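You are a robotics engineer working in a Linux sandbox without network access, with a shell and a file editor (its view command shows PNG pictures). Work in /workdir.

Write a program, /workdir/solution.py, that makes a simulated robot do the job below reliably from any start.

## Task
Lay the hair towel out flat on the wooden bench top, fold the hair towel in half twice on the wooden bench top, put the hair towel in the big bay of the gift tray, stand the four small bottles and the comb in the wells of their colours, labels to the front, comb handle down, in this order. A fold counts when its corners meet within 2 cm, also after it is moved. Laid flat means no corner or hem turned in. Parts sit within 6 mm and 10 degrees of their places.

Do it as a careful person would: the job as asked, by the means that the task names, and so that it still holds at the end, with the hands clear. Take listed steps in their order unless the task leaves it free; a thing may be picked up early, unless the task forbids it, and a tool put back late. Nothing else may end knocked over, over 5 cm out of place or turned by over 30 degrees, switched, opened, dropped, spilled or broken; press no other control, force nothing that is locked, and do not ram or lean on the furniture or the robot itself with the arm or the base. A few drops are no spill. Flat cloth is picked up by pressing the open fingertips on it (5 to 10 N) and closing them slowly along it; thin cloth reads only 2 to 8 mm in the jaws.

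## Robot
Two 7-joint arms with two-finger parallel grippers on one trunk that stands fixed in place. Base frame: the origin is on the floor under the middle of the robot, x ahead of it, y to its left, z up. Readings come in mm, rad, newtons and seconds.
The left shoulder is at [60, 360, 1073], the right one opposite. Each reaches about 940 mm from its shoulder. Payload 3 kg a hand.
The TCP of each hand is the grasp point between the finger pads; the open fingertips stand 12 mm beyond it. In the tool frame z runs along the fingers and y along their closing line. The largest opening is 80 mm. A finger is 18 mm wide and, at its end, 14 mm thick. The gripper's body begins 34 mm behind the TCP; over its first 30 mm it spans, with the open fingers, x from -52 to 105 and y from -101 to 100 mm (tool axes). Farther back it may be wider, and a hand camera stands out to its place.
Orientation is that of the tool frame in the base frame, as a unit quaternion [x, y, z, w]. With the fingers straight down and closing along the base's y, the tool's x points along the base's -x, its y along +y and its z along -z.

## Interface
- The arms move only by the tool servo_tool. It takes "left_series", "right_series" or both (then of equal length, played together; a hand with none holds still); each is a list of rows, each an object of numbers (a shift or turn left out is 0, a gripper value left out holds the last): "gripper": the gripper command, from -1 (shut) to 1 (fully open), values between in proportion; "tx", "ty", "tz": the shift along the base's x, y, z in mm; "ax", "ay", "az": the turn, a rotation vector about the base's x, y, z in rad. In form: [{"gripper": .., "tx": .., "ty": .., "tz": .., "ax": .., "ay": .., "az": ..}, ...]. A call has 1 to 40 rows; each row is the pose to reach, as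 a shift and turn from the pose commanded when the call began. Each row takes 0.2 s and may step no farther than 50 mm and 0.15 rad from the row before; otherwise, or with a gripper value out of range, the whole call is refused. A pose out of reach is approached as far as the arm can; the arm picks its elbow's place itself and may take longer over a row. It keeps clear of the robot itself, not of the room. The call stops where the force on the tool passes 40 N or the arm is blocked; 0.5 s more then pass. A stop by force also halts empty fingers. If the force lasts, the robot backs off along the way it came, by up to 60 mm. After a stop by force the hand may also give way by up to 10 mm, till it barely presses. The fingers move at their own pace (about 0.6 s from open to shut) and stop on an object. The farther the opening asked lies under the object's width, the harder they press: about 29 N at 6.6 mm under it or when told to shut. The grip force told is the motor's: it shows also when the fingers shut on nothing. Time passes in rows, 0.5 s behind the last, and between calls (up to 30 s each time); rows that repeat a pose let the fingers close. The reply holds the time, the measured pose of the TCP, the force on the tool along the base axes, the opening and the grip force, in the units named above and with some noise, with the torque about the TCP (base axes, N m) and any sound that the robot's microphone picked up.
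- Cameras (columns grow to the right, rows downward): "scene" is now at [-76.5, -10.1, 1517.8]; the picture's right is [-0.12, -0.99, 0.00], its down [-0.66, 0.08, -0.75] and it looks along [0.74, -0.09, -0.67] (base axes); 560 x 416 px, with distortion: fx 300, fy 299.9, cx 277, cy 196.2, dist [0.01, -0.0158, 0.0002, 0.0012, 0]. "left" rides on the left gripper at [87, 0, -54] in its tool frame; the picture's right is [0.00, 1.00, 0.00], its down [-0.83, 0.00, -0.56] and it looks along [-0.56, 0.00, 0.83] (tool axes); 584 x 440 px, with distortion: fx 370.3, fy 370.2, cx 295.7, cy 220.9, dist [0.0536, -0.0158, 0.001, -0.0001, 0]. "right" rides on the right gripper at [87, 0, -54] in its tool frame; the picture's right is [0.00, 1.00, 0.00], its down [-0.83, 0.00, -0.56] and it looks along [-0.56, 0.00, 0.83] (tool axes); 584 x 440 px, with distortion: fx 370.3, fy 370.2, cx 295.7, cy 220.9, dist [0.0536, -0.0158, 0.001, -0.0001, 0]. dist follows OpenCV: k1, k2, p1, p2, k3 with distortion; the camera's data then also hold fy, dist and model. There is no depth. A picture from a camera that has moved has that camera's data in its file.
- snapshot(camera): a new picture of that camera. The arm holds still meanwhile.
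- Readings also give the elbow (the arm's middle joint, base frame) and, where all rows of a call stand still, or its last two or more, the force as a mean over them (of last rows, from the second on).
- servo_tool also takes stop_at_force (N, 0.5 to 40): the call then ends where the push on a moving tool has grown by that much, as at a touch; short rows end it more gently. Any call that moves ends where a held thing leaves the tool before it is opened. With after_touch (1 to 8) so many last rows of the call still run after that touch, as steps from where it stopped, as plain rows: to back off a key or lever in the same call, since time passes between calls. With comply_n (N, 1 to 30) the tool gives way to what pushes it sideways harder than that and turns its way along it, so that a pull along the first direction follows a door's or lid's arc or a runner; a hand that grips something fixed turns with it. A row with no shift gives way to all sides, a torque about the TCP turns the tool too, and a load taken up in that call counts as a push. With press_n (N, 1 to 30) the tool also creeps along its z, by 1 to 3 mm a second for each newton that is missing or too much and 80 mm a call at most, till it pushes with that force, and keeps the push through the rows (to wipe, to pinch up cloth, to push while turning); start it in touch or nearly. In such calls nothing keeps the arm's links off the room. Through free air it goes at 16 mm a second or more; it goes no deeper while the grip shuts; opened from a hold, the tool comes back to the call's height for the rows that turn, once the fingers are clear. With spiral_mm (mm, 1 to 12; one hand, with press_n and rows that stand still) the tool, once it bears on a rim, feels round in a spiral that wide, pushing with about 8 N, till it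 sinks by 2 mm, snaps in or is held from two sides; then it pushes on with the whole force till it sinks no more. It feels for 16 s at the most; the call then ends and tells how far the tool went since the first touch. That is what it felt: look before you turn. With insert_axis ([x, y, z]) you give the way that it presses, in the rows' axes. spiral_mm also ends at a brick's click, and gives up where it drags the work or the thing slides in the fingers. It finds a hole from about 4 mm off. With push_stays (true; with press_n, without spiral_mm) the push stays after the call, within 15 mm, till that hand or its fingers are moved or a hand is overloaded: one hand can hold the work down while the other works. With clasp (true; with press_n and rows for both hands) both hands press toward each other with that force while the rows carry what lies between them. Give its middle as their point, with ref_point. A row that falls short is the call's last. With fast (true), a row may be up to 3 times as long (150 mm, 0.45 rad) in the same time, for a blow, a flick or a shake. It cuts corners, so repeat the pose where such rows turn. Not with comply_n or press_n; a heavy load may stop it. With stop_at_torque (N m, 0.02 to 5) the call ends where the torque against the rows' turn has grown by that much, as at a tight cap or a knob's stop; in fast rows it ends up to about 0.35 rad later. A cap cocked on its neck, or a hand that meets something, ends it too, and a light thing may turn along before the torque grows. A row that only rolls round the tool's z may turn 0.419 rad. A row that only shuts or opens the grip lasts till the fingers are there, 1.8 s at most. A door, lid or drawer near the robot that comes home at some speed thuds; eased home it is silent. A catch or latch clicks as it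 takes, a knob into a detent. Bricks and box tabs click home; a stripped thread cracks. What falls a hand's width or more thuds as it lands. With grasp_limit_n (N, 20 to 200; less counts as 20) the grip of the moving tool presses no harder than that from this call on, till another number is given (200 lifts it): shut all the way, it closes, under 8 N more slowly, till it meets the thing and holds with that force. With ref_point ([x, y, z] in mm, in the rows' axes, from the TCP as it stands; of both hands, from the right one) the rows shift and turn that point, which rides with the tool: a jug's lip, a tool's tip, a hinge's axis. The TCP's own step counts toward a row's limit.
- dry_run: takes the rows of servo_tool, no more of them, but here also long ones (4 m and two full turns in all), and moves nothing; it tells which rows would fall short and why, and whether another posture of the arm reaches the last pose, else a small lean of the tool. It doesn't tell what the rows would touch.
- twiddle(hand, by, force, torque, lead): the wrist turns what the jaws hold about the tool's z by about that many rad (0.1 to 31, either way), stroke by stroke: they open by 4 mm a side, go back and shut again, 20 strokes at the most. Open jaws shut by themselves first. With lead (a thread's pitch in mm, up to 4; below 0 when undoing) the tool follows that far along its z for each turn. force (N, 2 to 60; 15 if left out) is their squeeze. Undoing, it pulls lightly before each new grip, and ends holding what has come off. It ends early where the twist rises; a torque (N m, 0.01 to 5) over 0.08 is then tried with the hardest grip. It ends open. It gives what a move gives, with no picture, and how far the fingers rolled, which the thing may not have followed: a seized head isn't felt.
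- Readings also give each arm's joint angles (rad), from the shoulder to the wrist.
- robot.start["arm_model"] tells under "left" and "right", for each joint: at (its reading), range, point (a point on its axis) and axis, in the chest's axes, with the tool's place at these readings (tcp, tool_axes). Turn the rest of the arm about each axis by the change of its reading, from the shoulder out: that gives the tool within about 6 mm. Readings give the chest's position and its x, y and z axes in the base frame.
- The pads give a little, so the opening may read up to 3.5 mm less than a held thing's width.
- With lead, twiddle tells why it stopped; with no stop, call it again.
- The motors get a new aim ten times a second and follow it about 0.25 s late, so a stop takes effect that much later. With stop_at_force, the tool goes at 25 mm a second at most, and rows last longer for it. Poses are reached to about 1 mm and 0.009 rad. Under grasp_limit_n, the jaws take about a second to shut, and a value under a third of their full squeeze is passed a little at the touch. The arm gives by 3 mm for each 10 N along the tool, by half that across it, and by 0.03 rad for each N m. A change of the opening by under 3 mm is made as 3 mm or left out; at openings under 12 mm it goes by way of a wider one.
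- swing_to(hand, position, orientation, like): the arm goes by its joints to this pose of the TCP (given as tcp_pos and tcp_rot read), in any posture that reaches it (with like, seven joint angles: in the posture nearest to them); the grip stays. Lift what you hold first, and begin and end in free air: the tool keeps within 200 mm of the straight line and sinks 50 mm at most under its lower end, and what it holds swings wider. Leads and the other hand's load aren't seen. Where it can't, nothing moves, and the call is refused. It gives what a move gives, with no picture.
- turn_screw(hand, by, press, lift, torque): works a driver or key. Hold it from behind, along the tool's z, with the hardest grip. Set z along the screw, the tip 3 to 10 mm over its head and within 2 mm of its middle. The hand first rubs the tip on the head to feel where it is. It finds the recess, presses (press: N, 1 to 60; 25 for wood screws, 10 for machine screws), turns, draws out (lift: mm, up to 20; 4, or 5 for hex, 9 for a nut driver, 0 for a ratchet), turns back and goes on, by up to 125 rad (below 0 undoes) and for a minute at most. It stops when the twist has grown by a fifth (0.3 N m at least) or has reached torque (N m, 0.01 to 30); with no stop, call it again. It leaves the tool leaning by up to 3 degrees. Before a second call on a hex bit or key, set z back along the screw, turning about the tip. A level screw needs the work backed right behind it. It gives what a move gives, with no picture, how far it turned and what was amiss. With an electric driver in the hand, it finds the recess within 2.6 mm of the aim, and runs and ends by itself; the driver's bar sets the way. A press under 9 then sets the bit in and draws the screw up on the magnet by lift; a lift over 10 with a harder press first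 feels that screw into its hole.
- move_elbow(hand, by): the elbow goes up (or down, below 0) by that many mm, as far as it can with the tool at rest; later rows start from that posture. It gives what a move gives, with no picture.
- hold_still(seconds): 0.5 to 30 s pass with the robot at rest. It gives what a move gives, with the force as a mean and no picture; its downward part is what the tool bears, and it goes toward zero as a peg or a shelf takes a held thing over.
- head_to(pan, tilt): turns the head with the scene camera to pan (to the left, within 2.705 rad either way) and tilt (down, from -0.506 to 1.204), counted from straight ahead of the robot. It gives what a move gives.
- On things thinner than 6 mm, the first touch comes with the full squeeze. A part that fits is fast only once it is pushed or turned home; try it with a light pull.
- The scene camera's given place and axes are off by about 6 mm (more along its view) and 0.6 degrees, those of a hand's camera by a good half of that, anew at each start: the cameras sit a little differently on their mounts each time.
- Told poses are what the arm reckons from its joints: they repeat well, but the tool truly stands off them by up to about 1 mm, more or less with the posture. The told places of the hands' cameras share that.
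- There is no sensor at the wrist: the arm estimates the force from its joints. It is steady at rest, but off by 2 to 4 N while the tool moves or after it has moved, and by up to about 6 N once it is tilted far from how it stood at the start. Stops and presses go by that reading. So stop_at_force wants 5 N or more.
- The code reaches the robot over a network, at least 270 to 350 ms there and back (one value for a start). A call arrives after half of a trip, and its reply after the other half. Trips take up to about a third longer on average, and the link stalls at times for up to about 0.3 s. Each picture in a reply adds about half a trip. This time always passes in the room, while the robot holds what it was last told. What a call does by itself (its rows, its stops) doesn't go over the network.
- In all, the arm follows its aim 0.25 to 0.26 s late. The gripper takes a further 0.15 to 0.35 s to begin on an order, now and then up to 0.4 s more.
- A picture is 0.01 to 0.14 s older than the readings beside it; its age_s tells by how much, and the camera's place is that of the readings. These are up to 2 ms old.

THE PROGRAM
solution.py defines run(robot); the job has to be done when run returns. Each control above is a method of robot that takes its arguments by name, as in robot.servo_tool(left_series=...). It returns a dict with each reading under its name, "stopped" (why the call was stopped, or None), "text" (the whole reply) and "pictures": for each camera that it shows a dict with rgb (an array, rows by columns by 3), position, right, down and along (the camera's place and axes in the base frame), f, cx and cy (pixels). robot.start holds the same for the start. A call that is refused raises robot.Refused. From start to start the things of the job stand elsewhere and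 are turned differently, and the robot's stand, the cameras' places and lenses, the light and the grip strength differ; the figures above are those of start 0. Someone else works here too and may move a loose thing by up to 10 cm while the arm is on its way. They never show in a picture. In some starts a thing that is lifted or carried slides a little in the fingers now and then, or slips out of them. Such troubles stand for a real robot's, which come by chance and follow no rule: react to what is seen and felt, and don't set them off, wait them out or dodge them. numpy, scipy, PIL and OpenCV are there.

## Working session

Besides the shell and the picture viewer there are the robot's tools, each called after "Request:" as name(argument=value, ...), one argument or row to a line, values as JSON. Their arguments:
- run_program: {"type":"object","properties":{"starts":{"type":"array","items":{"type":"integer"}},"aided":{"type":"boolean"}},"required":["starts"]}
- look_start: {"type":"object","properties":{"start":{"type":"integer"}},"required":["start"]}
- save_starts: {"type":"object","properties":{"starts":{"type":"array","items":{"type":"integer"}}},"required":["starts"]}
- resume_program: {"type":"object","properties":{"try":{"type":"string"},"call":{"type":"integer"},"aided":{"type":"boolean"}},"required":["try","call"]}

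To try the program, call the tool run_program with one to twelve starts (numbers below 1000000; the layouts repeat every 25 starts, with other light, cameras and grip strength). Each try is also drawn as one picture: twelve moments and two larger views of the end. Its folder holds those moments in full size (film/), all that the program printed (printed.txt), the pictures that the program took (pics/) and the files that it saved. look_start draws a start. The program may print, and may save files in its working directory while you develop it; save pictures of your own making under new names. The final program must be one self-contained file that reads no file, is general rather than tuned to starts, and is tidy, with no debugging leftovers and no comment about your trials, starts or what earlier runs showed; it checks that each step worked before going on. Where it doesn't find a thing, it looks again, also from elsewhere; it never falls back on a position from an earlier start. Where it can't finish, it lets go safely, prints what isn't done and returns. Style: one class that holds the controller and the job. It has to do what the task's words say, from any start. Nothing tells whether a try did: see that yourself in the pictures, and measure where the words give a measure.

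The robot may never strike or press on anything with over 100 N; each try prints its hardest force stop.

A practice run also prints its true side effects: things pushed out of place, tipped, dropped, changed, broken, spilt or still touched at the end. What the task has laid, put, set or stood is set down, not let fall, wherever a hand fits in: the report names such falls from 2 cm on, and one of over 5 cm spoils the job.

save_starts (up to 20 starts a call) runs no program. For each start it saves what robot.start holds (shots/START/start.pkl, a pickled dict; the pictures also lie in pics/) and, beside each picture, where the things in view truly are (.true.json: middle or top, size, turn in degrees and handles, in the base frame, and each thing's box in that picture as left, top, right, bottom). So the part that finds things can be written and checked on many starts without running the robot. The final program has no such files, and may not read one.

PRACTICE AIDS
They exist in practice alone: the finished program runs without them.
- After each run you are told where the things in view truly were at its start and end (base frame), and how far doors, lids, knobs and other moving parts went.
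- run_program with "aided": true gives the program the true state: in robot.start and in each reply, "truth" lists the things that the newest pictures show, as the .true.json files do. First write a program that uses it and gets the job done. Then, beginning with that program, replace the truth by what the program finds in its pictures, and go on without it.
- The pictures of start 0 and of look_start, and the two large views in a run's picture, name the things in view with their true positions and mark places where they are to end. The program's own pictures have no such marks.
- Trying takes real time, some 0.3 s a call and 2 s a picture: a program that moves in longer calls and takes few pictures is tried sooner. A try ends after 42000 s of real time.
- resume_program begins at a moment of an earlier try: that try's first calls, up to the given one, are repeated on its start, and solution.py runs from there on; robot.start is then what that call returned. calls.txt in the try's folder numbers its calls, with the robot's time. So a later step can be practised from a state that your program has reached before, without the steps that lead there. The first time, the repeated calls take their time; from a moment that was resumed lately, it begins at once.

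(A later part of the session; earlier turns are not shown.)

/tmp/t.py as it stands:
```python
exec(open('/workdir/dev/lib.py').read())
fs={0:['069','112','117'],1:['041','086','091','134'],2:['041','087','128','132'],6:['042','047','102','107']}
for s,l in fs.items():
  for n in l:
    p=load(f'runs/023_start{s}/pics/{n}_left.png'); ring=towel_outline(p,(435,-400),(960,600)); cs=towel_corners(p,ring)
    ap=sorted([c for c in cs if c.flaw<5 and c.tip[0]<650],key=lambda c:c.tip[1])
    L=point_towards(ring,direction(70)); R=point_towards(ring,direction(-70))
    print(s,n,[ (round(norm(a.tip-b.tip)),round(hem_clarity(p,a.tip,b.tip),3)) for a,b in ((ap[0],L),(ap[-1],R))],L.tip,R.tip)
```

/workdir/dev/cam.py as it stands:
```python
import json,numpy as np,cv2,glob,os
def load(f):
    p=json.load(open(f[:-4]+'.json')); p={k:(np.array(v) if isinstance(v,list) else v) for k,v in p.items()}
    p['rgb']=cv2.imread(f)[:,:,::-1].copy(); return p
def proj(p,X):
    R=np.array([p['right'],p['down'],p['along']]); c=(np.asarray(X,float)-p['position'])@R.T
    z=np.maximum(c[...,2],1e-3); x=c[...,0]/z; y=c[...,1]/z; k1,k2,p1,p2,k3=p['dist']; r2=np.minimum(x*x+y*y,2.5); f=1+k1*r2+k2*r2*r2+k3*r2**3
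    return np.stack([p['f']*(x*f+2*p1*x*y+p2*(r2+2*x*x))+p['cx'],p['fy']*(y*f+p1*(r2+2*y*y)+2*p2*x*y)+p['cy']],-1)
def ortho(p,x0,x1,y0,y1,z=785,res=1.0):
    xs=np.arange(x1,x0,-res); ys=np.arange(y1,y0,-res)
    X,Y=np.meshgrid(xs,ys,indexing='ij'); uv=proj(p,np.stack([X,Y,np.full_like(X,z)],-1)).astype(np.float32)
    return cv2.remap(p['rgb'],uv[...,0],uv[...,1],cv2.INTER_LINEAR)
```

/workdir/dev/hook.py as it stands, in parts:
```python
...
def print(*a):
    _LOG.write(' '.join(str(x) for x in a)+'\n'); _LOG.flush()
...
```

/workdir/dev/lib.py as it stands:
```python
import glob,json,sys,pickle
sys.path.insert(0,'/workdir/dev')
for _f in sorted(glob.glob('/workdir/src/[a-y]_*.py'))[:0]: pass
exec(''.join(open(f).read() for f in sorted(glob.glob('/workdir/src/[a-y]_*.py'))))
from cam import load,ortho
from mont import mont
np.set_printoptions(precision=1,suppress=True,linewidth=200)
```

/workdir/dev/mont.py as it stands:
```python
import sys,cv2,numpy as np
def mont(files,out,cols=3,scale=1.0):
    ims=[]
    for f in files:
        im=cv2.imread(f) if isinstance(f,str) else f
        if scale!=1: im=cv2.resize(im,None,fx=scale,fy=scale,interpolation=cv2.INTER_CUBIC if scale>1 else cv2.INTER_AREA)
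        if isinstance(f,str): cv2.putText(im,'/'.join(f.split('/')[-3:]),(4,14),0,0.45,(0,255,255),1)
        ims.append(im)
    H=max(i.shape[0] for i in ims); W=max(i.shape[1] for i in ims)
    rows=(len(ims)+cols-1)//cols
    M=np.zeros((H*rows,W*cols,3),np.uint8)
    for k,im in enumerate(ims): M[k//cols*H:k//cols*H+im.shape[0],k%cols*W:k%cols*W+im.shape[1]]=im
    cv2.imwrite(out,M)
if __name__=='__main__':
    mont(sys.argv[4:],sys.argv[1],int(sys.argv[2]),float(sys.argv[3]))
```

```bash
cd /workdir && cat src/c_ctrl.py src/e_fold.py dev/hook.py
```

```text
class Setback(Exception):
    """A step did not go as planned; the caller looks again and starts it anew."""


class GiftPacker:
    """Drives the two arms and does the job."""

    def __init__(self, robot):
        self.robot = robot
        self.state = dict(robot.start)
        self.mount = {hand: np.zeros(6) for hand in HANDS}
        self.cast = {}
        self.cloth = {}         # hand -> direction of the cloth that it holds, counted from its yaw
        self.lane = None        # y where the free part of the bench begins, left of the tray

    # ------------------------------------------------------------ controller

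    def call(self, control, **arguments):
        try:
            reply = getattr(self.robot, control)(**arguments)
        except self.robot.Refused as refusal:
            raise Setback(f'{control} was refused: {refusal}')
        self.state.update(reply)
        return reply

    def tcp(self, hand):
        return np.array(self.state[f'{hand}_tcp_pos'], float)

    def axes(self, hand):
        return Rotation.from_quat(self.state[f'{hand}_tcp_rot']).as_matrix()

    def yaw(self, hand):
        return yaw_and_tilt(hand, self.axes(hand))[0]

    def tilt(self, hand):
        return yaw_and_tilt(hand, self.axes(hand))[1]

    def gap(self, hand):
        return self.state[f'{hand}_width']

    def move(self, ways, step=45., swing=8., rest=0, **options):
        """Takes each hand of `ways` through its aims, together, by `step` mm and `swing` degrees a row.

        An aim without yaw or gap keeps it; one without tilt leans only as far as the reach needs.
        Returns why the motion was cut short, or None.
        """
        ways = {hand: [way] if isinstance(way, Aim) else way for hand, way in ways.items()}
        last = {hand: np.r_[self.tcp(hand), self.yaw(hand), self.tilt(hand)] for hand in ways}
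        rows = []
        for aims in zip(*ways.values()):
            goals, count = {}, 1
            for hand, aim in zip(ways, aims):
                yaw = last[hand][3] if aim.yaw is None else aim.yaw
                tilt = least_tilt(hand, aim.at, yaw) if aim.tilt is None else aim.tilt
                if tilt is None:
                    raise Setback(f'the {hand} hand cannot reach {np.round(aim.at)}')
                goals[hand] = np.r_[aim.at, yaw, tilt]
                change = goals[hand] - last[hand]
                turning = np.hypot(change[3], norm(change[4:])) * (1 + norm(tilt) / 200)
                count = max(count, int(np.ceil(max(norm(change[:3]) / step, turning / swing))))
            for k in range(1, count + 1):
                rows.append({hand: (last[hand] + (goals[hand] - last[hand]) * k / count, aim.gap)
                             for hand, aim in zip(ways, aims)})
            last = goals
        return self.play(rows + rows[-1:] * rest, **options)

    def play(self, rows, **options):
        """Sends rows of absolute poses, in as many calls as they need."""
        base = {hand: (self.tcp(hand), self.axes(hand)) for hand in rows[0]}
        while rows:
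            series = {hand: [] for hand in base}
            for row in rows[:40]:
                poses = {hand: (pose[:3], tool_axes(pose[3], pose[4:])) for hand, (pose, _) in row.items()}
                turns = {hand: Rotation.from_matrix(poses[hand][1] @ base[hand][1].T).as_rotvec() for hand in row}
                if max(map(norm, turns.values())) > 2.8:
                    break
                for hand, (_, gap) in row.items():
                    values = np.r_[poses[hand][0] - base[hand][0], turns[hand]]
                    entry = dict(zip(('tx', 'ty', 'tz', 'ax', 'ay', 'az'), values.tolist()))
                    series[hand].append(entry if gap is None else {**entry, 'gripper': gap / 40. - 1})
                reached, rows = poses, rows[1:]
            base = reached
            stopped = self.call('servo_tool', **{f'{hand}_series': s for hand, s in series.items()}, **options)['stopped']
            if stopped:
                return stopped
        short = [hand for hand in base if norm(self.tcp(hand) - base[hand][0]) > 15]
        return f'the {short[0]} hand fell short of {np.round(base[short[0]][0])}' if short else None

    def go(self, ways, **options):
        """Like move, where nothing should get in the way."""
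        stopped = self.move(ways, **options)
        if stopped:
            raise Setback(stopped)

    def shifted(self, hand, shift, gap=None):
        return Aim(self.tcp(hand) + shift, None, None if shift[2] > 20 else self.tilt(hand), gap)

    def picture(self, camera):
        picture = self.call('snapshot', camera=camera)['pictures'][camera]
        picture = {key: np.asarray(value) for key, value in picture.items()}
        picture['cast'] = self.cast.get(camera, (0., 0.))
        return remounted(picture, self.mount[camera]) if camera in HANDS else picture

    @staticmethod
    def viewpoint(target, distance, yaw, dip=0.):
        """The aim from which the hand camera looks at a target; a dip of 34 looks straight down."""
        tilt = -dip * direction(yaw)
        axes = tool_axes(yaw, tilt)
        return Aim(target - axes @ (CAMERA_ALONG * distance + CAMERA_AT), yaw, tilt, 80.)

    @staticmethod
    def parking(hand):
        return Aim(vec(400., SIDE[hand] * 520., 1120.), 0., UPRIGHT, 80.)

    def park(self, *hands):
        hands = [hand for hand in hands if norm(self.tcp(hand) - self.parking(hand).at) > 10]
        if hands:
            self.go({hand: [Aim(vec(*self.tcp(hand)[:2], max(self.tcp(hand)[2], 1000.)), gap=80.), self.parking(hand)]
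                     for hand in hands})

    def calibrate(self, hand):
        """Finds how the hand camera sits and tints, with its fingers and the bare wood in view."""
        for x, y, z in ((600., 130., 960.), (650., 180., 930.), (560., 100., 930.)):
            y = self.lane + (y if hand == 'right' else 560. - y)
            self.go({hand: Aim(vec(x, y, z), 0., UPRIGHT, 80.)}, rest=1)
            picture = self.picture(hand)
            error = mount_error(picture, self.tcp(hand), self.axes(hand), self.gap(hand))
            if error is not None:
                self.mount[hand] = error
                self.cast[hand] = self.colour_cast(picture)
                return
        print(f'The {hand} camera could not be checked against its fingers; using it as told.')

    def colour_cast(self, picture):
        red, blue, _ = colours({**picture, 'cast': (0., 0.)}, 2.)
        grid = at_height(np.mgrid[FRONT + 15:900:6, self.lane + 20:self.lane + 560:6].reshape(2, -1).T, BENCH)
        red, blue = sample(picture, red, grid, np.nan), sample(picture, blue, grid, np.nan)
        sums = red + blue
        low, high = np.nanpercentile(sums, (10, 35))
        wood = (sums >= low) & (sums <= high)
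        return np.median(red[wood]) - WOOD[0], np.median(blue[wood]) - WOOD[1]

    # ------------------------------------------------------------ folding

    def turn_over(self, ends, onward, height):
        """Carries the held edge over in an arch until the rear fingertip pins it at each hand's aim.

        That finger stays put while the other opens, so the edge unrolls from a known place.
        """
        ways, opening = {}, {}
        for hand, end in ends.items():
            tilt = least_tilt(hand, end.at + vec(*(20 * onward), 10), end.yaw)
            if tilt is None:
                raise Setback('the fold is out of reach')
            tilt = tilt + max(0., 5. - tilt @ onward) * onward
            axes = tool_axes(end.yaw, tilt)
            spread = axes[:, 1] * np.sign(axes[:2, 1] @ onward)
            start, goal = self.tcp(hand), end.at - 12 * axes[:, 2] + 2 * spread + (0, 0, 8 * spread[2] + 5 * abs(axes[2, 0]))
            ways[hand] = [Aim(start + (goal - start) * (1 - np.cos(np.pi * part)) / 2 + (0, 0, height * np.sin(np.pi * part)),
                              self.yaw(hand) + (end.yaw - self.yaw(hand)) * part,
                              self.tilt(hand) + (tilt - self.tilt(hand)) * min(1., 1.3 * part))
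                          for part in np.linspace(0, 1, 9)[1:]]
            opening[hand] = [Aim(goal + spread * out + (0, 0, rise), end.yaw, tilt, gap) for gap, out, rise in REL[len(ends)]]
            opening[hand].append(Aim(goal + spread * 20 + (0, 0, 70)))
        self.go(ways, step=30., rest=1)
        print('OVER', self.tw(), _f([self.tcp(h) for h in ends]), _f([self.tilt(h) for h in ends]), _f([self.state[h + '_ft_force'] for h in ends]))
        self.check_hold(*ends)
        self.cloth.clear()
        self.go(opening)

    def fold_once(self, near, far):
        """Lays the near hem on the far one; returns the outer far corner at each end of the strip."""
        self.go({hand: Aim(vec(*(corner.tip + 30 * corner.into), BENCH + 130), -SIDE[hand] * 90., None, 80.)
                 for hand, corner in far.items()}, rest=1)
        far = {hand: self.close_up(hand, corner) for hand, corner in far.items()}
        if max(corner.flaw for corner in far.values()) > 8:
            raise Setback('a far corner does not lie flat')
        self.take(near, self.hem_pinch)
        along = unit(far['left'].tip - far['right'].tip)
        across = right_of(along)
        middle = (far['left'].tip + far['right'].tip) / 2
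        self.turn_over({hand: Aim(vec(*(middle - 42 * across + (SIDE[hand] * (LONG / 2 - HEM_INSET) - STAGGER) * along),
                                      BENCH + 8), heading(across) - SIDE[hand] * 90) for hand in HANDS}, across, 70.)

        self.go({hand: Aim(vec(*(far[hand].tip - 70 * across - SIDE[hand] * 20 * along), BENCH + 150), -SIDE[hand] * 90., None, 80.)
                 for hand in HANDS}, rest=1)
        tips = {}
        for hand in HANDS:
            outward = SIDE[hand] * along
            ring = towel_outline(self.picture(hand), far[hand].tip - (220, 120), far[hand].tip + (80, 120), BENCH + 8)
            if ring is None:
                raise Setback('the folded towel is not where it was')
            end = box_round(ring[ring @ outward > (ring @ outward).max() - 70], along)
            tips[hand] = end.middle + end.length / 2 * outward + end.width / 2 * across
            print('END', hand, _f(end), _f(tips[hand] - far[hand].tip))
        return tips

    def fold_twice(self, tips):
        """Lays the left end of the strip on its right end."""
        along = unit(tips['left'] - tips['right'])
        across = right_of(along)
        grip = Aim(vec(*(tips['left'] - (V['gap'] / 2 - 6) * along - V['off'] * across), BENCH + 25), heading(across), -5 * along, V['gap'])
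        self.go({'left': grip._replace(at=grip.at + (0, 0, 80)), 'right': self.parking('right')})
        self.pinch({'left': Pinch(grip, -along, -along)})
        end = tips['right'] + (V['gap'] - 4 + STAGGER) * along - V['off'] * across
        self.turn_over({'left': Aim(vec(*end, BENCH + 16), heading(across))}, -along, 115.)
        return self.find_packet('left', tips['right'] + 105 * along - 75 * across, along)

    def find_packet(self, hand, middle, along):
        """The rectangle round the twice folded towel; its length runs from the open end to the spine."""
        self.go({hand: self.viewpoint(vec(*middle, BENCH), 300., 0., 10.)}, rest=1)
        ring = towel_outline(self.picture(hand), middle - 220, middle + 220, BENCH + 15)
        if ring is None:
            raise Setback('the folded towel is not where it was')
        return box_round(ring, direction(wrap(cv2.minAreaRect(ring.astype(np.float32))[2], heading(along), 90.)))

import time as _time, sys as _sys, copy as _copy, pickle as _pk
_LOG=open('log.txt','w')
def print(*a):
    _LOG.write(' '.join(str(x) for x in a)+'\n'); _LOG.flush()
np.set_printoptions(precision=1,suppress=True)
def _f(x):
    if isinstance(x,Corner): return '<%d,%d %d a%d f%.1f>'%(*x.tip,heading(x.into),x.angle,x.flaw)
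    if isinstance(x,dict): return '{'+' '.join('%s:%s'%(str(k)[:5],_f(v)) for k,v in x.items() if k not in('rgb',))+'}' if 'rgb' not in x else 'pic'
    if isinstance(x,np.ndarray): return str(np.round(x,1).tolist()) if x.size<7 else 'arr'
    if isinstance(x,(list,tuple)): return '['+' '.join(_f(v) for v in x)+']'
    if isinstance(x,(float,np.floating)): return '%.2f'%x
    return str(x)
class Dev(GiftPacker):
    n=0; seen={}; hist=[]
    def call(s,control,**a):
        r=GiftPacker.call(s,control,**a); s.n+=1
        for t in r.get('truth',[]): s.seen[t['name']]=t
        if r.get('stopped'): print('   #%d stopped'%s.n,r['stopped'][:110])
        for l in r['text'].split('\n'):
            if 'out of reach' in l or 'sound' in l.lower() or 'thud' in l: print('   #%d'%s.n,l[:170])
        s.hist.append((r.get('t'),r.get('left_tcp_pos'),_copy.deepcopy({k:v for k,v in s.__dict__.items() if k not in('robot','state','hist')})))
        if s.n%5==0: s.dump()
        return r
    def dump(s): _pk.dump(s.hist,open('states.pkl','wb'))
    def restore(s):
        import glob
        st=s.robot.start
        for f in sorted(glob.glob('/workdir/runs/*/states.pkl'))[::-1]:
            for t,p,d in _pk.load(open(f,'rb')):
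                if t is not None and abs(t-st['t'])<0.06 and p is not None and norm(np.subtract(p,st['left_tcp_pos']))<0.6:
                    s.__dict__.update(d); print('restored',f,s.n); return True
        return False
    def tw(s):
        t=s.seen.get('hair towel')
        if not t: return ''
        c=np.array(t['own_corners']); m=max(norm(p[:2]-q[:2]) for p in c for q in c)
        return '%s %.2f'%(c.astype(int).tolist(),t['lies_open'])+(' MAX %.1f'%m if m<80 else '')
def _wrap(name):
    f=getattr(GiftPacker,name)
    def g(s,*a,**k):
        r=None
        try:
            r=f(s,*a,**k); return r
        except Setback as e:
            r='!! '+str(e)[:60]; raise
        finally:
            print('#%d t%.0f %s %s -> %s | w %.1f %.1f |'%(s.n,s.state['t'],name,_f(a) if name not in ('pinch','turn_over','flat_corners','near_hem','fold_once','fold_twice') else '',_f(r),s.gap('left'),s.gap('right')),s.tw() if name in TW else '')
    setattr(Dev,name,g)
TW='survey pinch drag_out drape turn_over let_go fold_once fold_twice slide_packet clamp_packet lay_packet'.split()
for _n in TW+'find_packet close_up top_hem near_hem flat_corners'.split():
    if hasattr(GiftPacker,_n): _wrap(_n)
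def _which(robot):
    import pickle,glob
    for f in glob.glob('/workdir/shots/*/start.pkl'):
        d=pickle.load(open(f,'rb'))
        if d['left_tcp_pos']==list(robot.start['left_tcp_pos']): return int(f.split('/')[-2])
```

```bash
cd /workdir && cat src/d_towel.py; cat dev/bl.py
```

```text
    # ------------------------------------------------------------ seeing and holding the towel

    def survey(self, hand):
        """A picture of the free part of the bench and the towel's outline in it."""
        for x, y, distance in ((690., 290., 500.), (680., 150., 560.), (680., 400., 560.)):
            yaw = 0. if hand == 'left' else 35.
            self.go({hand: [self.shifted(hand, vec(0, 0, max(0., 950. - self.tcp(hand)[2]))),
                            self.viewpoint(vec(x, self.lane + y, BENCH), distance, yaw, 5.)]}, rest=1)
            picture = self.picture(hand)
            ring = towel_outline(picture, (FRONT - 90, self.lane - 260), (970, self.lane + 720))
            if ring is not None:
                return picture, ring
        raise Setback('the towel is not to be seen')

    def close_up(self, hand, corner):
        """The corner as the hand that hovers over it sees it."""
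        picture = self.picture(hand)
        ring = towel_outline(picture, corner.tip - 110, corner.tip + 110)
        if ring is not None:
            for seen in towel_corners(picture, ring):
                if norm(seen.tip - corner.tip) < 18 and seen.into @ corner.into > 0.85 and seen.flaw < 12:
                    return seen
            seen = point_towards(ring, -corner.into, corner.tip)
            if norm(seen.tip - corner.tip) < 44 and seen.into @ corner.into > 0.5:
                return seen
        raise Setback('the corner is not where it was')

    @staticmethod
    def corner_pinch(hand, corner):
        """Fingers on either side of a corner's middle line, both tips level; None if out of reach."""
        at = vec(*(corner.tip + INSET * corner.into), BENCH + 24)
        yaw = wrap(heading(corner.into), MID_YAW[hand])
        if abs(yaw - MID_YAW[hand]) > 125:
            yaw = wrap(yaw, MID_YAW[hand], 180.)
        tilt = least_tilt(hand, at, yaw, corner.into, 14)
        return None if tilt is None or at[0] < FRONT + 12 else Pinch(Aim(at, yaw, tilt, 52.), corner.into, UPRIGHT)

    @staticmethod
    def hem_pinch(hand, corner):
        """Next to a near corner, one finger stands on the cloth and the other pushes the hem up to it."""
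        angle = wrap(heading(corner.into) + SIDE[hand] * 45)
        across, yaw = direction(angle), angle - SIDE[hand] * 90
        at = vec(*(corner.tip + 14 * across + HEM_INSET * direction(yaw)), BENCH + 20)
        usable = abs(angle) < 45 and at[0] > FRONT + 24 and in_reach(hand, at, tool_axes(yaw, 3 * across))
        return Pinch(Aim(at, yaw, 3 * across, 44.), across, across) if usable else None

    def take(self, corners, plan):
        """Looks closely at each hand's corner and pinches the cloth as `plan` has it; returns the corners."""
        pinches = {hand: plan(hand, corner) for hand, corner in corners.items()}
        if None in pinches.values():
            raise Setback('the corner is out of reach')
        self.go({hand: Aim(vec(*pinch.aim.at[:2], BENCH + 110), pinch.aim.yaw, None, 80.)
                 for hand, pinch in pinches.items()}, rest=1)
        corners = {hand: self.close_up(hand, corner) for hand, corner in corners.items()}
        for hand, corner in corners.items():
            pinch = plan(hand, corner) or pinches[hand]
            pinches[hand] = pinch._replace(aim=pinch.aim._replace(yaw=wrap(pinch.aim.yaw, self.yaw(hand), 180.)))
        self.pinch(pinches)
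        return corners

    def pinch(self, pinches):
        """Presses the open fingertips on the cloth, shuts them slowly along it and lifts it a little."""
        self.go({hand: [aim._replace(at=aim.at + (0, 0, 40)), aim] for hand, (aim, _, _) in pinches.items()})
        series = {}
        for hand, (aim, cloth, drift) in pinches.items():
            gaps = [aim.gap] * 5 + list(np.linspace(aim.gap, 14., int((aim.gap - 14) / 7) + 1)[1:]) + [0.] * 4
            series[f'{hand}_series'] = [{'gripper': gap / 40. - 1, 'tx': drift[0] * (aim.gap - gap) / 2,
                                         'ty': drift[1] * (aim.gap - gap) / 2} for gap in gaps]
            self.cloth[hand] = wrap(heading(cloth) - aim.yaw)
        if self.call('servo_tool', **series, press_n=7., grasp_limit_n=60.)['stopped']:
            self.call('servo_tool', **{key: [{'gripper': -1.}] * 4 for key in series}, press_n=7.)
        self.go({hand: self.shifted(hand, vec(*(12 * pinch.cloth), 45)) for hand, pinch in pinches.items()}, step=25.)
        self.check_hold(*pinches)

    def check_hold(self, *hands):
        for hand in hands:
            if not 1.2 < self.gap(hand) < 12.5:
                raise Setback(f'the {hand} hand has no hold on the cloth')

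    def trailing(self, hand, angle):
        """The yaw at which the held cloth leaves the fingers in a given direction."""
        yaw = wrap(angle - self.cloth[hand], MID_YAW[hand])
        return float(np.clip(yaw, MID_YAW[hand] - 135, MID_YAW[hand] + 135))

    def let_go(self, *hands):
        """Opens the fingers and lifts them off, away from the cloth, so that its edge unrolls outward."""
        away = {hand: -direction(self.yaw(hand) + self.cloth.pop(hand)) for hand in hands}
        self.go({hand: [self.shifted(hand, vec(0, 0, 0), 44.)] * 5
                 + [Aim(self.tcp(hand) + vec(*(reach * away[hand]), rise)) for reach, rise in ((15, 5), (28, 25), (28, 90))]
                 for hand in hands})

    def put_down(self):
        """Lays whatever cloth is still held on the free part of the bench, and clears the view."""
        self.cloth = {hand: angle for hand, angle in self.cloth.items() if self.gap(hand) > 1.2}
        if self.cloth:
            half = min(norm(self.tcp('left') - self.tcp('right')) / 2, 150.)
            if len(self.cloth) == 1:
                self.park(*set(HANDS) - set(self.cloth))
                half = 20.
            self.move({hand: [Aim(vec(x, self.lane + 270 + SIDE[hand] * half, z), -SIDE[hand] * 60.)
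                              for x, z in ((570., 1150.), (760., 830.))] for hand in self.cloth}, step=30.)
            self.let_go(*self.cloth)
        self.park('right')

    # ------------------------------------------------------------ laying the towel out

    def drag_out(self, hand):
        """Hangs the towel from one hand and draws it out along the bench, its lowest point last."""
        def place(x, along, z):
            return vec(x, self.lane + 310 + SIDE[hand] * along, z)

        yaw = self.trailing(hand, -SIDE[hand] * 90.)
        here = self.tcp(hand)
        self.go({hand: [Aim(vec(*(here + place(640, -100, 0))[:2] / 2, 1120.)), Aim(place(610, -240, 1300), yaw)]},
                step=35., rest=3)
        self.go({hand: [Aim(place(*p)) for p in ((615, -210, 1268), (630, -100, 1215), (655, 50, 1090),
                                                 (680, 190, 940), (690, 270, 850))]}, step=30.)
        self.check_hold(hand)

    def drape(self, middle, span, end, slant=None):
        """Spreads the towel between the hands, hangs it before the bench and draws it up over the edge.

        With a slant, the cloth leaves the hands that far turned and `span` is only the most it may give.
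        """
        def pair(x, half, z):
            return {hand: Aim(vec(x, middle + SIDE[hand] * half, z),
                              self.trailing(hand, -SIDE[hand] * slant) if slant else -SIDE[hand] * 90.) for hand in HANDS}

        half = span / 2
        if slant:
            half = min(span, norm((self.tcp('left') - self.tcp('right'))[:2]) + 20) / 2 - 25
            self.go(pair(600., half, 1110.), step=35.)
            self.move(pair(600., span / 2 + 15, 1110.), step=10., stop_at_force=5.)
            half = (self.tcp('left')[1] - self.tcp('right')[1]) / 2 - 6
        else:
            self.go(pair(600., half - 5, 1110.), step=35.)
        self.check_hold(*HANDS)
        self.go(pair(470., half, 1090.), step=30., rest=3)
        way = [pair(x, half, z) for x, z in ((470., 960.), (560., 920.), (end - 90, 850.), (end, 822. if slant else 806.))]
        self.go({hand: [aims[hand] for aims in way] for hand in HANDS}, step=30.)
        self.check_hold(*HANDS)

    def flat_corners(self, picture, ring):
        """The near and the far corners, by hand, if the towel lies flat and squarely where it can be folded."""
        corners = [corner for corner in towel_corners(picture, ring) if corner.flaw < 8][:4]
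        if len(corners) < 4 or area(ring) < 0.95 * LONG * SHORT:
            return None
        corners.sort(key=lambda corner: corner.tip[0])
        near, far = (dict(zip(HANDS, sorted(corners[k:k + 2], key=lambda corner: -corner.tip[1]))) for k in (0, 2))
        misfit = [norm(far[hand].tip - near[hand].tip) - SHORT for hand in HANDS]
        misfit += [norm(ends['left'].tip - ends['right'].tip) - LONG for ends in (near, far)]
        misfit += [0.7 * (norm(far['left'].tip - near['right'].tip) - norm(far['right'].tip - near['left'].tip))]
        placed = (all(self.hem_pinch(hand, near[hand]) and far[hand].tip[0] < 880 for hand in HANDS)
                  and abs(far['right'].tip[1] - self.towel_right()) < 35)
        return (near, far) if placed and max(map(abs, misfit)) < 15 else None

    def near_hem(self, ring, corners):
        """The two ends of a long hem that lies bare and flat on the robot's side, or None."""
        for ends in combinations([corner for corner in corners if corner.flaw < 5], 2):
            right, left = sorted(ends, key=lambda corner: corner.tip[1])
            if bare_hem(ring, right, left) and self.hem_pinch('left', left) and self.hem_pinch('right', right):
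                return {'left': left, 'right': right}
        return None

    def top_hem(self, picture, corners, held=None):
        """The two ends of a long hem that lies on top of the rest and that the hands can pinch, or None."""
        hems = []
        for first, other in permutations(corners + ([held] if held else []), 2):
            hem = other.tip - first.tip
            right, left = (first, other) if hem[1] > 0 else (other, first)
            if (first.flaw < 8 and 0.45 < first.into @ unit(hem) < 0.9 and other.into @ hem < 0
                    and -45 < norm(hem) - LONG < 30 and abs(hem[1]) > 260
                    and self.corner_pinch('left', left) and (right is held or self.corner_pinch('right', right))
                    and hem_clarity(picture, first.tip, other.tip) > 0.05):
                hems.append((right is not held, first.flaw + min(other.flaw, 20), len(hems), left, right))
        return dict(zip(HANDS, min(hems)[3:])) if hems else None

    def towel_right(self):
        """y of the flat towel's right edge: clear of the tray, and in reach of the left hand."""
        return max(self.lane + 35., -60.)

    def lay_roughly(self, ends):
        self.take(ends, self.corner_pinch)
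        self.drape(self.towel_right() + LONG / 2, LONG - 1.4 * INSET, FRONT + SHORT - 15, 135.)
        self.let_go(*HANDS)

    def lay_neatly(self, ends):
        self.take(ends, self.hem_pinch)
        self.drape(self.towel_right() + LONG / 2, LONG - 2 * HEM_INSET, FRONT + SHORT - 3)
        self.cloth = {hand: -SIDE[hand] * 90. for hand in HANDS}
        self.let_go(*HANDS)

    def open_by_diagonal(self, corner):
        """From one corner, finds the opposite one and lays the towel doubled between the two."""
        self.take({'left': corner}, self.corner_pinch)
        self.drag_out('left')
        picture, ring = self.survey('right')
        held = self.tcp('left')[:2]
        ring_right = ring[ring[:, 1] < held[1]]
        free = ring_right[np.argmax(np.linalg.norm(ring_right - held, axis=1))] if len(ring_right) else held
        if norm(free - held) < 410:
            self.let_go('left')
            return
        self.take({'right': point_towards(ring, unit(free - held))}, self.corner_pinch)
        self.drape(self.lane + 290., np.hypot(LONG, SHORT) - 2 * INSET, 790., 90.)
        self.let_go('left')
        picture, ring = self.survey('left')
        into = direction(self.yaw('right') + self.cloth['right'])
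        held = Corner(self.tcp('right')[:2] - INSET * into, into, 0., np.inf)
        corners = [corner for corner in towel_corners(picture, ring) if norm(corner.tip - held.tip) > 150]
        ends = self.top_hem(picture, corners, held)
        if ends and ends['right'] is held:
            self.lay_roughly({'left': ends['left']})
        else:
            self.let_go('right')

    def lay_flat(self):
        """Works on the towel until it lies flat; returns its near and its far corners."""
        failed = []
        for _ in range(14):
            ends = None
            try:
                self.put_down()
                picture, ring = self.survey('left')
                if flat := self.flat_corners(picture, ring):
                    return flat
                corners = towel_corners(picture, ring) + [point_towards(ring, direction(a)) for a in (135., 90., 180., -90.)]
                corners = [corner for corner in corners if sum(norm(corner.tip - tip) < 25 for tip in failed) < 2]
                if ends := self.near_hem(ring, corners):
                    self.lay_neatly(ends)
                elif ends := self.top_hem(picture, corners):
                    self.lay_roughly(ends)
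                else:
                    corners = [corner for corner in corners if self.corner_pinch('left', corner)]
                    if not corners:
                        failed.clear()
                        raise Setback('no corner of the towel is in reach')
                    ends = {'left': min(corners, key=lambda corner: min(corner.flaw, 30) + corner.tip[0] / 40)}
                    self.open_by_diagonal(ends['left'])
                    failed.clear()
            except Setback as setback:
                print(f'Laying the towel out: {setback}.')
                failed += [corner.tip for corner in (ends or {}).values()]
        raise Setback('the towel could not be laid flat')
exec(open('dev/lib.py').read())
NAMES={'mini shampoo':SHAMPOO,'mini conditioner':CONDITIONER,'hair oil':OIL,'hair serum':SERUM,'comb':COMB}
def pics(d,cam='right'):
    t=open(d+'/log.txt').read()
    mount=np.array(eval(t.split('mount ')[1].split(' cast')[0])); cast=eval(t.split(' cast ')[1].split('\n')[0].replace('np.float32','').replace('np.float64',''))
    if len(mount)==4: mount=np.insert(mount,3,(0,0))
    out=[]
    for f in sorted(glob.glob(d+'/pics/*%s.png'%cam))[1:]:
        p=remounted(load(f),mount); p['cast']=cast; p['file']=f; out.append(p)
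    return out
def true_pose(t):
    it=NAMES[t['name']]
    if t['tilt']>45: return None
    yaw=t['yaw']-(90 if it.squareness==3 else 0 if it.squareness==2 else 90)
    p=standing(vec(*t['centre'][:2],t['foot_top_z'][0]),yaw)
    return nudged(p,vec(0,-3.5,0,0,0,0)) if it is COMB else p
def draw(p,pts,c=None,r=60,s=3):
    uv=project(p,pts); c=uv.reshape(-1,2).mean(0) if c is None else c
    M=np.array([[s,0,s*(r-c[0])],[0,s,s*(r-c[1])]],float)
    im=cv2.warpAffine(np.clip(p['rgb'][:,:,::-1]*1.4,0,255).astype(np.uint8),M,(2*r*s,2*r*s),flags=cv2.INTER_CUBIC)
    for u,v in uv.reshape(-1,2): cv2.circle(im,(int(round(s*(u-c[0]+r))),int(round(s*(v-c[1]+r)))),1,(0,255,255),-1)
    return im
def dataset():
    import os
    if os.path.exists('/tmp/ds.pkl'): return pickle.load(open('/tmp/ds.pkl','rb'))
    D=[]
    for d in sorted(glob.glob('runs/031_*')):
        seen=json.load(open(d+'/seen.json')); P=pics(d)[-12:]
        c=vec(*seen['gift tray']['centre'][:2],780)
        tr,e,s=fit_tray(standing(c+(3,-2,0),1),P[:4],vec(1,1.2,2,.4,.4,.3))
        print(d,len(pics(d)),np.round(tr.at-c,2),'%.2f'%heading(tr.axes[:,0]),np.round(e,2).tolist(),'%.2f'%s)
        D.append((d,seen,[remounted(p,e) for p in P]))
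    pickle.dump(D,open('/tmp/ds.pkl','wb')); return D
```

```bash
cd /workdir && cat dev/lib.py; time python3 dev/t.py
```

```text
import glob,json,sys,pickle
sys.path.insert(0,'/workdir/dev')
for _f in sorted(glob.glob('/workdir/src/[a-y]_*.py'))[:0]: pass
exec(''.join(open(f).read() for f in sorted(glob.glob('/workdir/src/[a-y]_*.py'))))
from cam import load,ortho
from mont import mont
np.set_printoptions(precision=1,suppress=True,linewidth=200)
0 -250 poo c6 h78 w37 y104>-0 l0 | ner c20 h86 w23 y75>90 l30 | rum c3 h85 w18 y-60>30 l0 | oil c6 h79 w18 y39>90 l7 | omb c3 h112 w5 y90>0 l0 2s
1 -150 poo c8 h78 w37 y124>-0 l7 | ner c20 h86 w23 y75>90 l30 | rum c3 h85 w18 y-60>30 l0 | oil c6 h79 w18 y117>90 l7 | omb c2 h112 w5 y90>0 l0 2s
2 -150 ner c15 h78 w37 y165>180 l0 | poo c15 h86 w23 y-74>90 l0 | rum c3 h85 w18 y-60>30 l0 | oil c6 h79 w18 y8>90 l7 | omb c2 h112 w5 y90>0 l0 3s
3 -50 poo c12 h78 w37 y33>180 l15 | ner c26 h86 w23 y75>90 l30 | rum c4 h64 w20 y135>45 l7 | oil c8 h79 w18 y58>75 l15 | omb c5 h112 w5 y90>0 l7 2s
4 -150 poo c11 h78 w37 y105>180 l7 | ner c18 h86 w23 y77>90 l30 | rum c3 h85 w18 y-58>30 l0 | oil c6 h79 w18 y38>90 l7 | omb c2 h112 w5 y92>0 l0 2s
5 -150 poo c8 h78 w37 y-29>-0 l7 | ner c20 h86 w23 y75>90 l30 | rum c3 h85 w18 y-60>30 l0 | oil c6 h79 w18 y-8>90 l7 | omb c2 h112 w5 y90>0 l0 2s
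6 -150 ner c15 h78 w37 y165>180 l0 | poo c15 h86 w23 y-24>90 l0 | rum c3 h85 w18 y-60>30 l0 | oil c6 h79 w18 y-83>90 l7 | omb c2 h112 w5 y90>0 l0 2s
7 -150 ner c15 h78 w37 y165>180 l0 | rum c3 h85 w18 y-60>30 l0 | oil c6 h79 w18 y95>90 l7 | omb c2 h112 w5 y90>0 l0 | NONE 2s
8 -150 poo c10 h78 w37 y144>-0 l15 | oil c2 h55 w28 y-40>-45 l0 | ner c20 h86 w23 y75>90 l30 | rum c11 h85 w18 y30>-60 l22 | omb c2 h112 w5 y90>0 l0 2s
9 -200 ner c13 h78 w37 y165>180 l0 | poo c9 h86 w23 y68>90 l0 | rum c3 h85 w18 y-60>30 l0 | oil c6 h79 w18 y-16>90 l7 | omb c2 h112 w5 y90>0 l0 2s
10 -150 poo c14 h78 w37 y-97>180 l7 | ner c20 h86 w23 y75>90 l30 | rum c3 h85 w18 y-60>30 l0 | oil c6 h79 w18 y134>90 l7 | omb c2 h112 w5 y90>0 l0 2s
11 -250 ner c14 h78 w37 y165>180 l0 | poo c5 h86 w23 y-111>90 l0 | rum c3 h85 w18 y-60>30 l0 | oil c6 h79 w18 y42>90 l7 | omb c3 h112 w5 y90>0 l0 2s
12 -50 oil c5 h55 w28 y120>135 l15 | ner c26 h86 w23 y75>90 l30 | poo* c60 h78 w23 y39>120 l0 | poo* c60 h78 w23 y120>150 l0 | poo* c62 h78 w23 y150>60 l7 | poo* c62 h78 w23 y60>-30 l7 | poo* c62 h78 w23 y-30>0 l7 | poo* c62 h78 w23 y0>-30 l7 | poo* c62 h78 w23 y-30>0 l7 4s
13 -150 ner c15 h78 w37 y165>180 l0 | poo c15 h86 w23 y73>90 l0 | rum c3 h85 w18 y-60>30 l0 | oil c6 h79 w18 y88>90 l7 | omb c2 h112 w5 y90>0 l0 3s
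14 -250 ner c14 h78 w37 y165>180 l0 | poo c4 h86 w23 y-86>90 l0 | rum c3 h85 w18 y-60>30 l0 | oil c6 h79 w18 y-27>90 l7 | omb c3 h112 w5 y90>0 l0 3s
15 -150 poo c8 h78 w37 y123>180 l7 | ner c20 h86 w23 y75>90 l30 | rum c3 h85 w18 y-60>30 l0 | oil c6 h79 w18 y134>90 l7 | omb c2 h112 w5 y90>0 l0 3s
16 -250 ner c14 h78 w37 y165>180 l0 | poo c4 h86 w23 y84>90 l0 | rum c3 h85 w18 y-60>30 l0 | oil c6 h79 w18 y128>90 l7 | omb c3 h112 w5 y90>0 l0 2s
17 -150 ner c15 h78 w37 y165>180 l0 | poo c15 h86 w23 y125>90 l0 | rum c3 h85 w18 y-60>30 l0 | oil c6 h79 w18 y-40>90 l7 | omb c2 h112 w5 y90>0 l0 2s
18 -200 poo c12 h86 w23 y-68>90 l22 | ner c20 h86 w23 y75>90 l30 | rum c3 h85 w18 y-60>30 l0 | oil c6 h79 w18 y-6>90 l7 | omb c2 h112 w5 y90>0 l0 2s
19 -100 poo c16 h78 w23 y14>90 l15 | ner c19 h86 w23 y77>90 l30 | rum c3 h64 w20 y137>45 l7 | oil c6 h79 w18 y68>75 l7 | omb c4 h112 w5 y92>0 l0 2s
20 -150 poo c49 h86 w37 y130>180 l45 | ner c20 h86 w23 y75>90 l30 | rum c3 h85 w18 y-60>30 l0 | oil c8 h79 w18 y-60>60 l8 | omb c2 h112 w5 y90>0 l0 2s
21 -150 poo c11 h86 w37 y110>-0 l7 | oil c2 h55 w28 y72>45 l0 | ner c18 h86 w23 y73>90 l30 | rum c11 h85 w18 y28>-60 l15 | omb c2 h112 w5 y88>0 l0 2s
22 -250 ner c14 h78 w37 y165>180 l0 | poo c4 h86 w23 y104>90 l0 | rum c3 h85 w18 y-60>30 l0 | omb c3 h112 w5 y90>0 l0 | NONE 1s
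23 -150 poo c8 h78 w37 y109>-0 l7 | ner c20 h86 w23 y75>90 l30 | rum c3 h85 w18 y-60>30 l0 | oil c6 h79 w18 y-82>90 l7 | omb c2 h112 w5 y90>0 l0 2s
24 -150 poo c8 h78 w37 y102>-0 l7 | ner c20 h86 w23 y75>90 l30 | rum c3 h85 w18 y-60>30 l0 | oil c6 h79 w18 y27>90 l7 | omb c2 h112 w5 y90>0 l0 3s
real	0m59.026s
user	0m55.675s
sys	0m2.327s
```

```bash
cd /workdir && cat > /tmp/a.py <<'E'
import glob,json
for s in (7,22,12,20):
    T={}
    for f in glob.glob('shots/%d/pics/*.true.json'%s):
        for t in json.load(open(f))['things']: T[t['name']]=t
    print(s)
    for n,t in T.items():
        if n in('mini shampoo','hair oil','mini conditioner','hair serum','comb') or 'kit' in n: print('  ',{k:v for k,v in t.items() if k not in('box',)})
E
python3 /tmp/a.py; ls shots/7/pics shots/22/pics; ls runs | tail -30
```

```text
7
   {'name': 'mini shampoo', 'centre': [641.0, -613.0, 798.0], 'size': [37.0, 23.0, 106.0], 'yaw': 2.0, 'tilt': 90, 'foot_top_z': [779.0, 818.0]}
   {'name': 'mini conditioner', 'centre': [624.0, -493.0, 841.0], 'size': [37.0, 23.0, 106.0], 'yaw': -105.0, 'tilt': 0, 'foot_top_z': [788.0, 894.0]}
   {'name': 'hair oil', 'centre': [734.0, -442.0, 821.0], 'size': [28.0, 28.0, 83.0], 'yaw': -175.0, 'tilt': 0, 'foot_top_z': [780.0, 863.0]}
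   {'name': 'hair serum', 'centre': [564.0, -512.0, 833.0], 'size': [20.0, 20.0, 91.0], 'yaw': -90.0, 'tilt': 0, 'foot_top_z': [788.0, 879.0]}
   {'name': 'comb', 'centre': [564.0, -456.0, 855.0], 'size': [25.0, 6.0, 135.0], 'yaw': -90.0, 'tilt': 0, 'foot_top_z': [788.0, 923.0]}
   {'name': 'kit board', 'centre': [596.0, -452.0, 795.0], 'size': [170.0, 120.0, 30.0], 'yaw': -90.0, 'tilt': 0, 'foot_top_z': [780.0, 810.0]}
22
   {'name': 'mini shampoo', 'centre': [747.0, -607.0, 833.0], 'size': [37.0, 23.0, 106.0], 'yaw': -76.0, 'tilt': 0, 'foot_top_z': [780.0, 886.0]}
   {'name': 'mini conditioner', 'centre': [628.0, -595.0, 841.0], 'size': [37.0, 23.0, 106.0], 'yaw': -105.0, 'tilt': 0, 'foot_top_z': [788.0, 894.0]}
   {'name': 'hair oil', 'centre': [651.0, -688.0, 794.0], 'size': [28.0, 28.0, 83.0], 'yaw': 180.0, 'tilt': 90, 'foot_top_z': [778.0, 810.0]}
   {'name': 'hair serum', 'centre': [568.0, -615.0, 833.0], 'size': [20.0, 20.0, 91.0], 'yaw': -90.0, 'tilt': 0, 'foot_top_z': [788.0, 879.0]}
   {'name': 'comb', 'centre': [568.0, -559.0, 855.0], 'size': [25.0, 6.0, 135.0], 'yaw': -90.0, 'tilt': 0, 'foot_top_z': [788.0, 923.0]}
12
   {'name': 'mini shampoo', 'centre': [721.0, -360.0, 833.0], 'size': [37.0, 23.0, 106.0], 'yaw': -141.0, 'tilt': 0, 'foot_top_z': [780.0, 886.0]}
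   {'name': 'mini conditioner', 'centre': [628.0, -395.0, 841.0], 'size': [37.0, 23.0, 106.0], 'yaw': -105.0, 'tilt': 0, 'foot_top_z': [788.0, 894.0]}
   {'name': 'hair oil', 'centre': [616.0, -285.0, 829.0], 'size': [28.0, 28.0, 83.0], 'yaw': 165.0, 'tilt': 0, 'foot_top_z': [788.0, 871.0]}
   {'name': 'hair serum', 'centre': [568.0, -415.0, 833.0], 'size': [20.0, 20.0, 91.0], 'yaw': -90.0, 'tilt': 0, 'foot_top_z': [788.0, 879.0]}
   {'name': 'comb', 'centre': [568.0, -359.0, 855.0], 'size': [25.0, 6.0, 135.0], 'yaw': -90.0, 'tilt': 0, 'foot_top_z': [788.0, 923.0]}
   {'name': 'kit board', 'centre': [600.0, -355.0, 795.0], 'size': [170.0, 120.0, 30.0], 'yaw': -90.0, 'tilt': 0, 'foot_top_z': [780.0, 810.0]}
20
   {'name': 'mini shampoo', 'centre': [646.0, -390.0, 841.0], 'size': [37.0, 23.0, 106.0], 'yaw': -140.0, 'tilt': 0, 'foot_top_z': [788.0, 894.0]}
   {'name': 'mini conditioner', 'centre': [628.0, -495.0, 841.0], 'size': [37.0, 23.0, 106.0], 'yaw': -105.0, 'tilt': 0, 'foot_top_z': [788.0, 894.0]}
   {'name': 'hair oil', 'centre': [587.0, -391.0, 829.0], 'size': [28.0, 28.0, 83.0], 'yaw': 60.0, 'tilt': 0, 'foot_top_z': [788.0, 871.0]}
   {'name': 'hair serum', 'centre': [568.0, -515.0, 833.0], 'size': [20.0, 20.0, 91.0], 'yaw': -90.0, 'tilt': 0, 'foot_top_z': [788.0, 879.0]}
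   {'name': 'comb', 'centre': [568.0, -459.0, 855.0], 'size': [25.0, 6.0, 135.0], 'yaw': -90.0, 'tilt': 0, 'foot_top_z': [788.0, 923.0]}
   {'name': 'kit board', 'centre': [600.0, -455.0, 795.0], 'size': [170.0, 120.0, 30.0], 'yaw': -90.0, 'tilt': 0, 'foot_top_z': [780.0, 810.0]}
shots/22/pics:
000_left.json
000_left.png
000_left.true.json
000_right.json
000_right.png
000_right.true.json
000_scene.json
000_scene.png
000_scene.true.json

shots/7/pics:
000_left.json
000_left.png
000_left.true.json
000_right.json
000_right.png
000_right.true.json
000_scene.json
000_scene.png
000_scene.true.json
026_start1
026_start3
026_start5
026_start8
027_start1
027_start3
027_start5
027_start9
028_start10
028_start11
028_start12
028_start3
029_start13
029_start14
029_start15
029_start16
029_start17
029_start18
030_start22
030_start4
030_start7
031_start10
031_start12
031_start16
031_start18
031_start24
031_start3
031_start32
031_start47
032_start3
```

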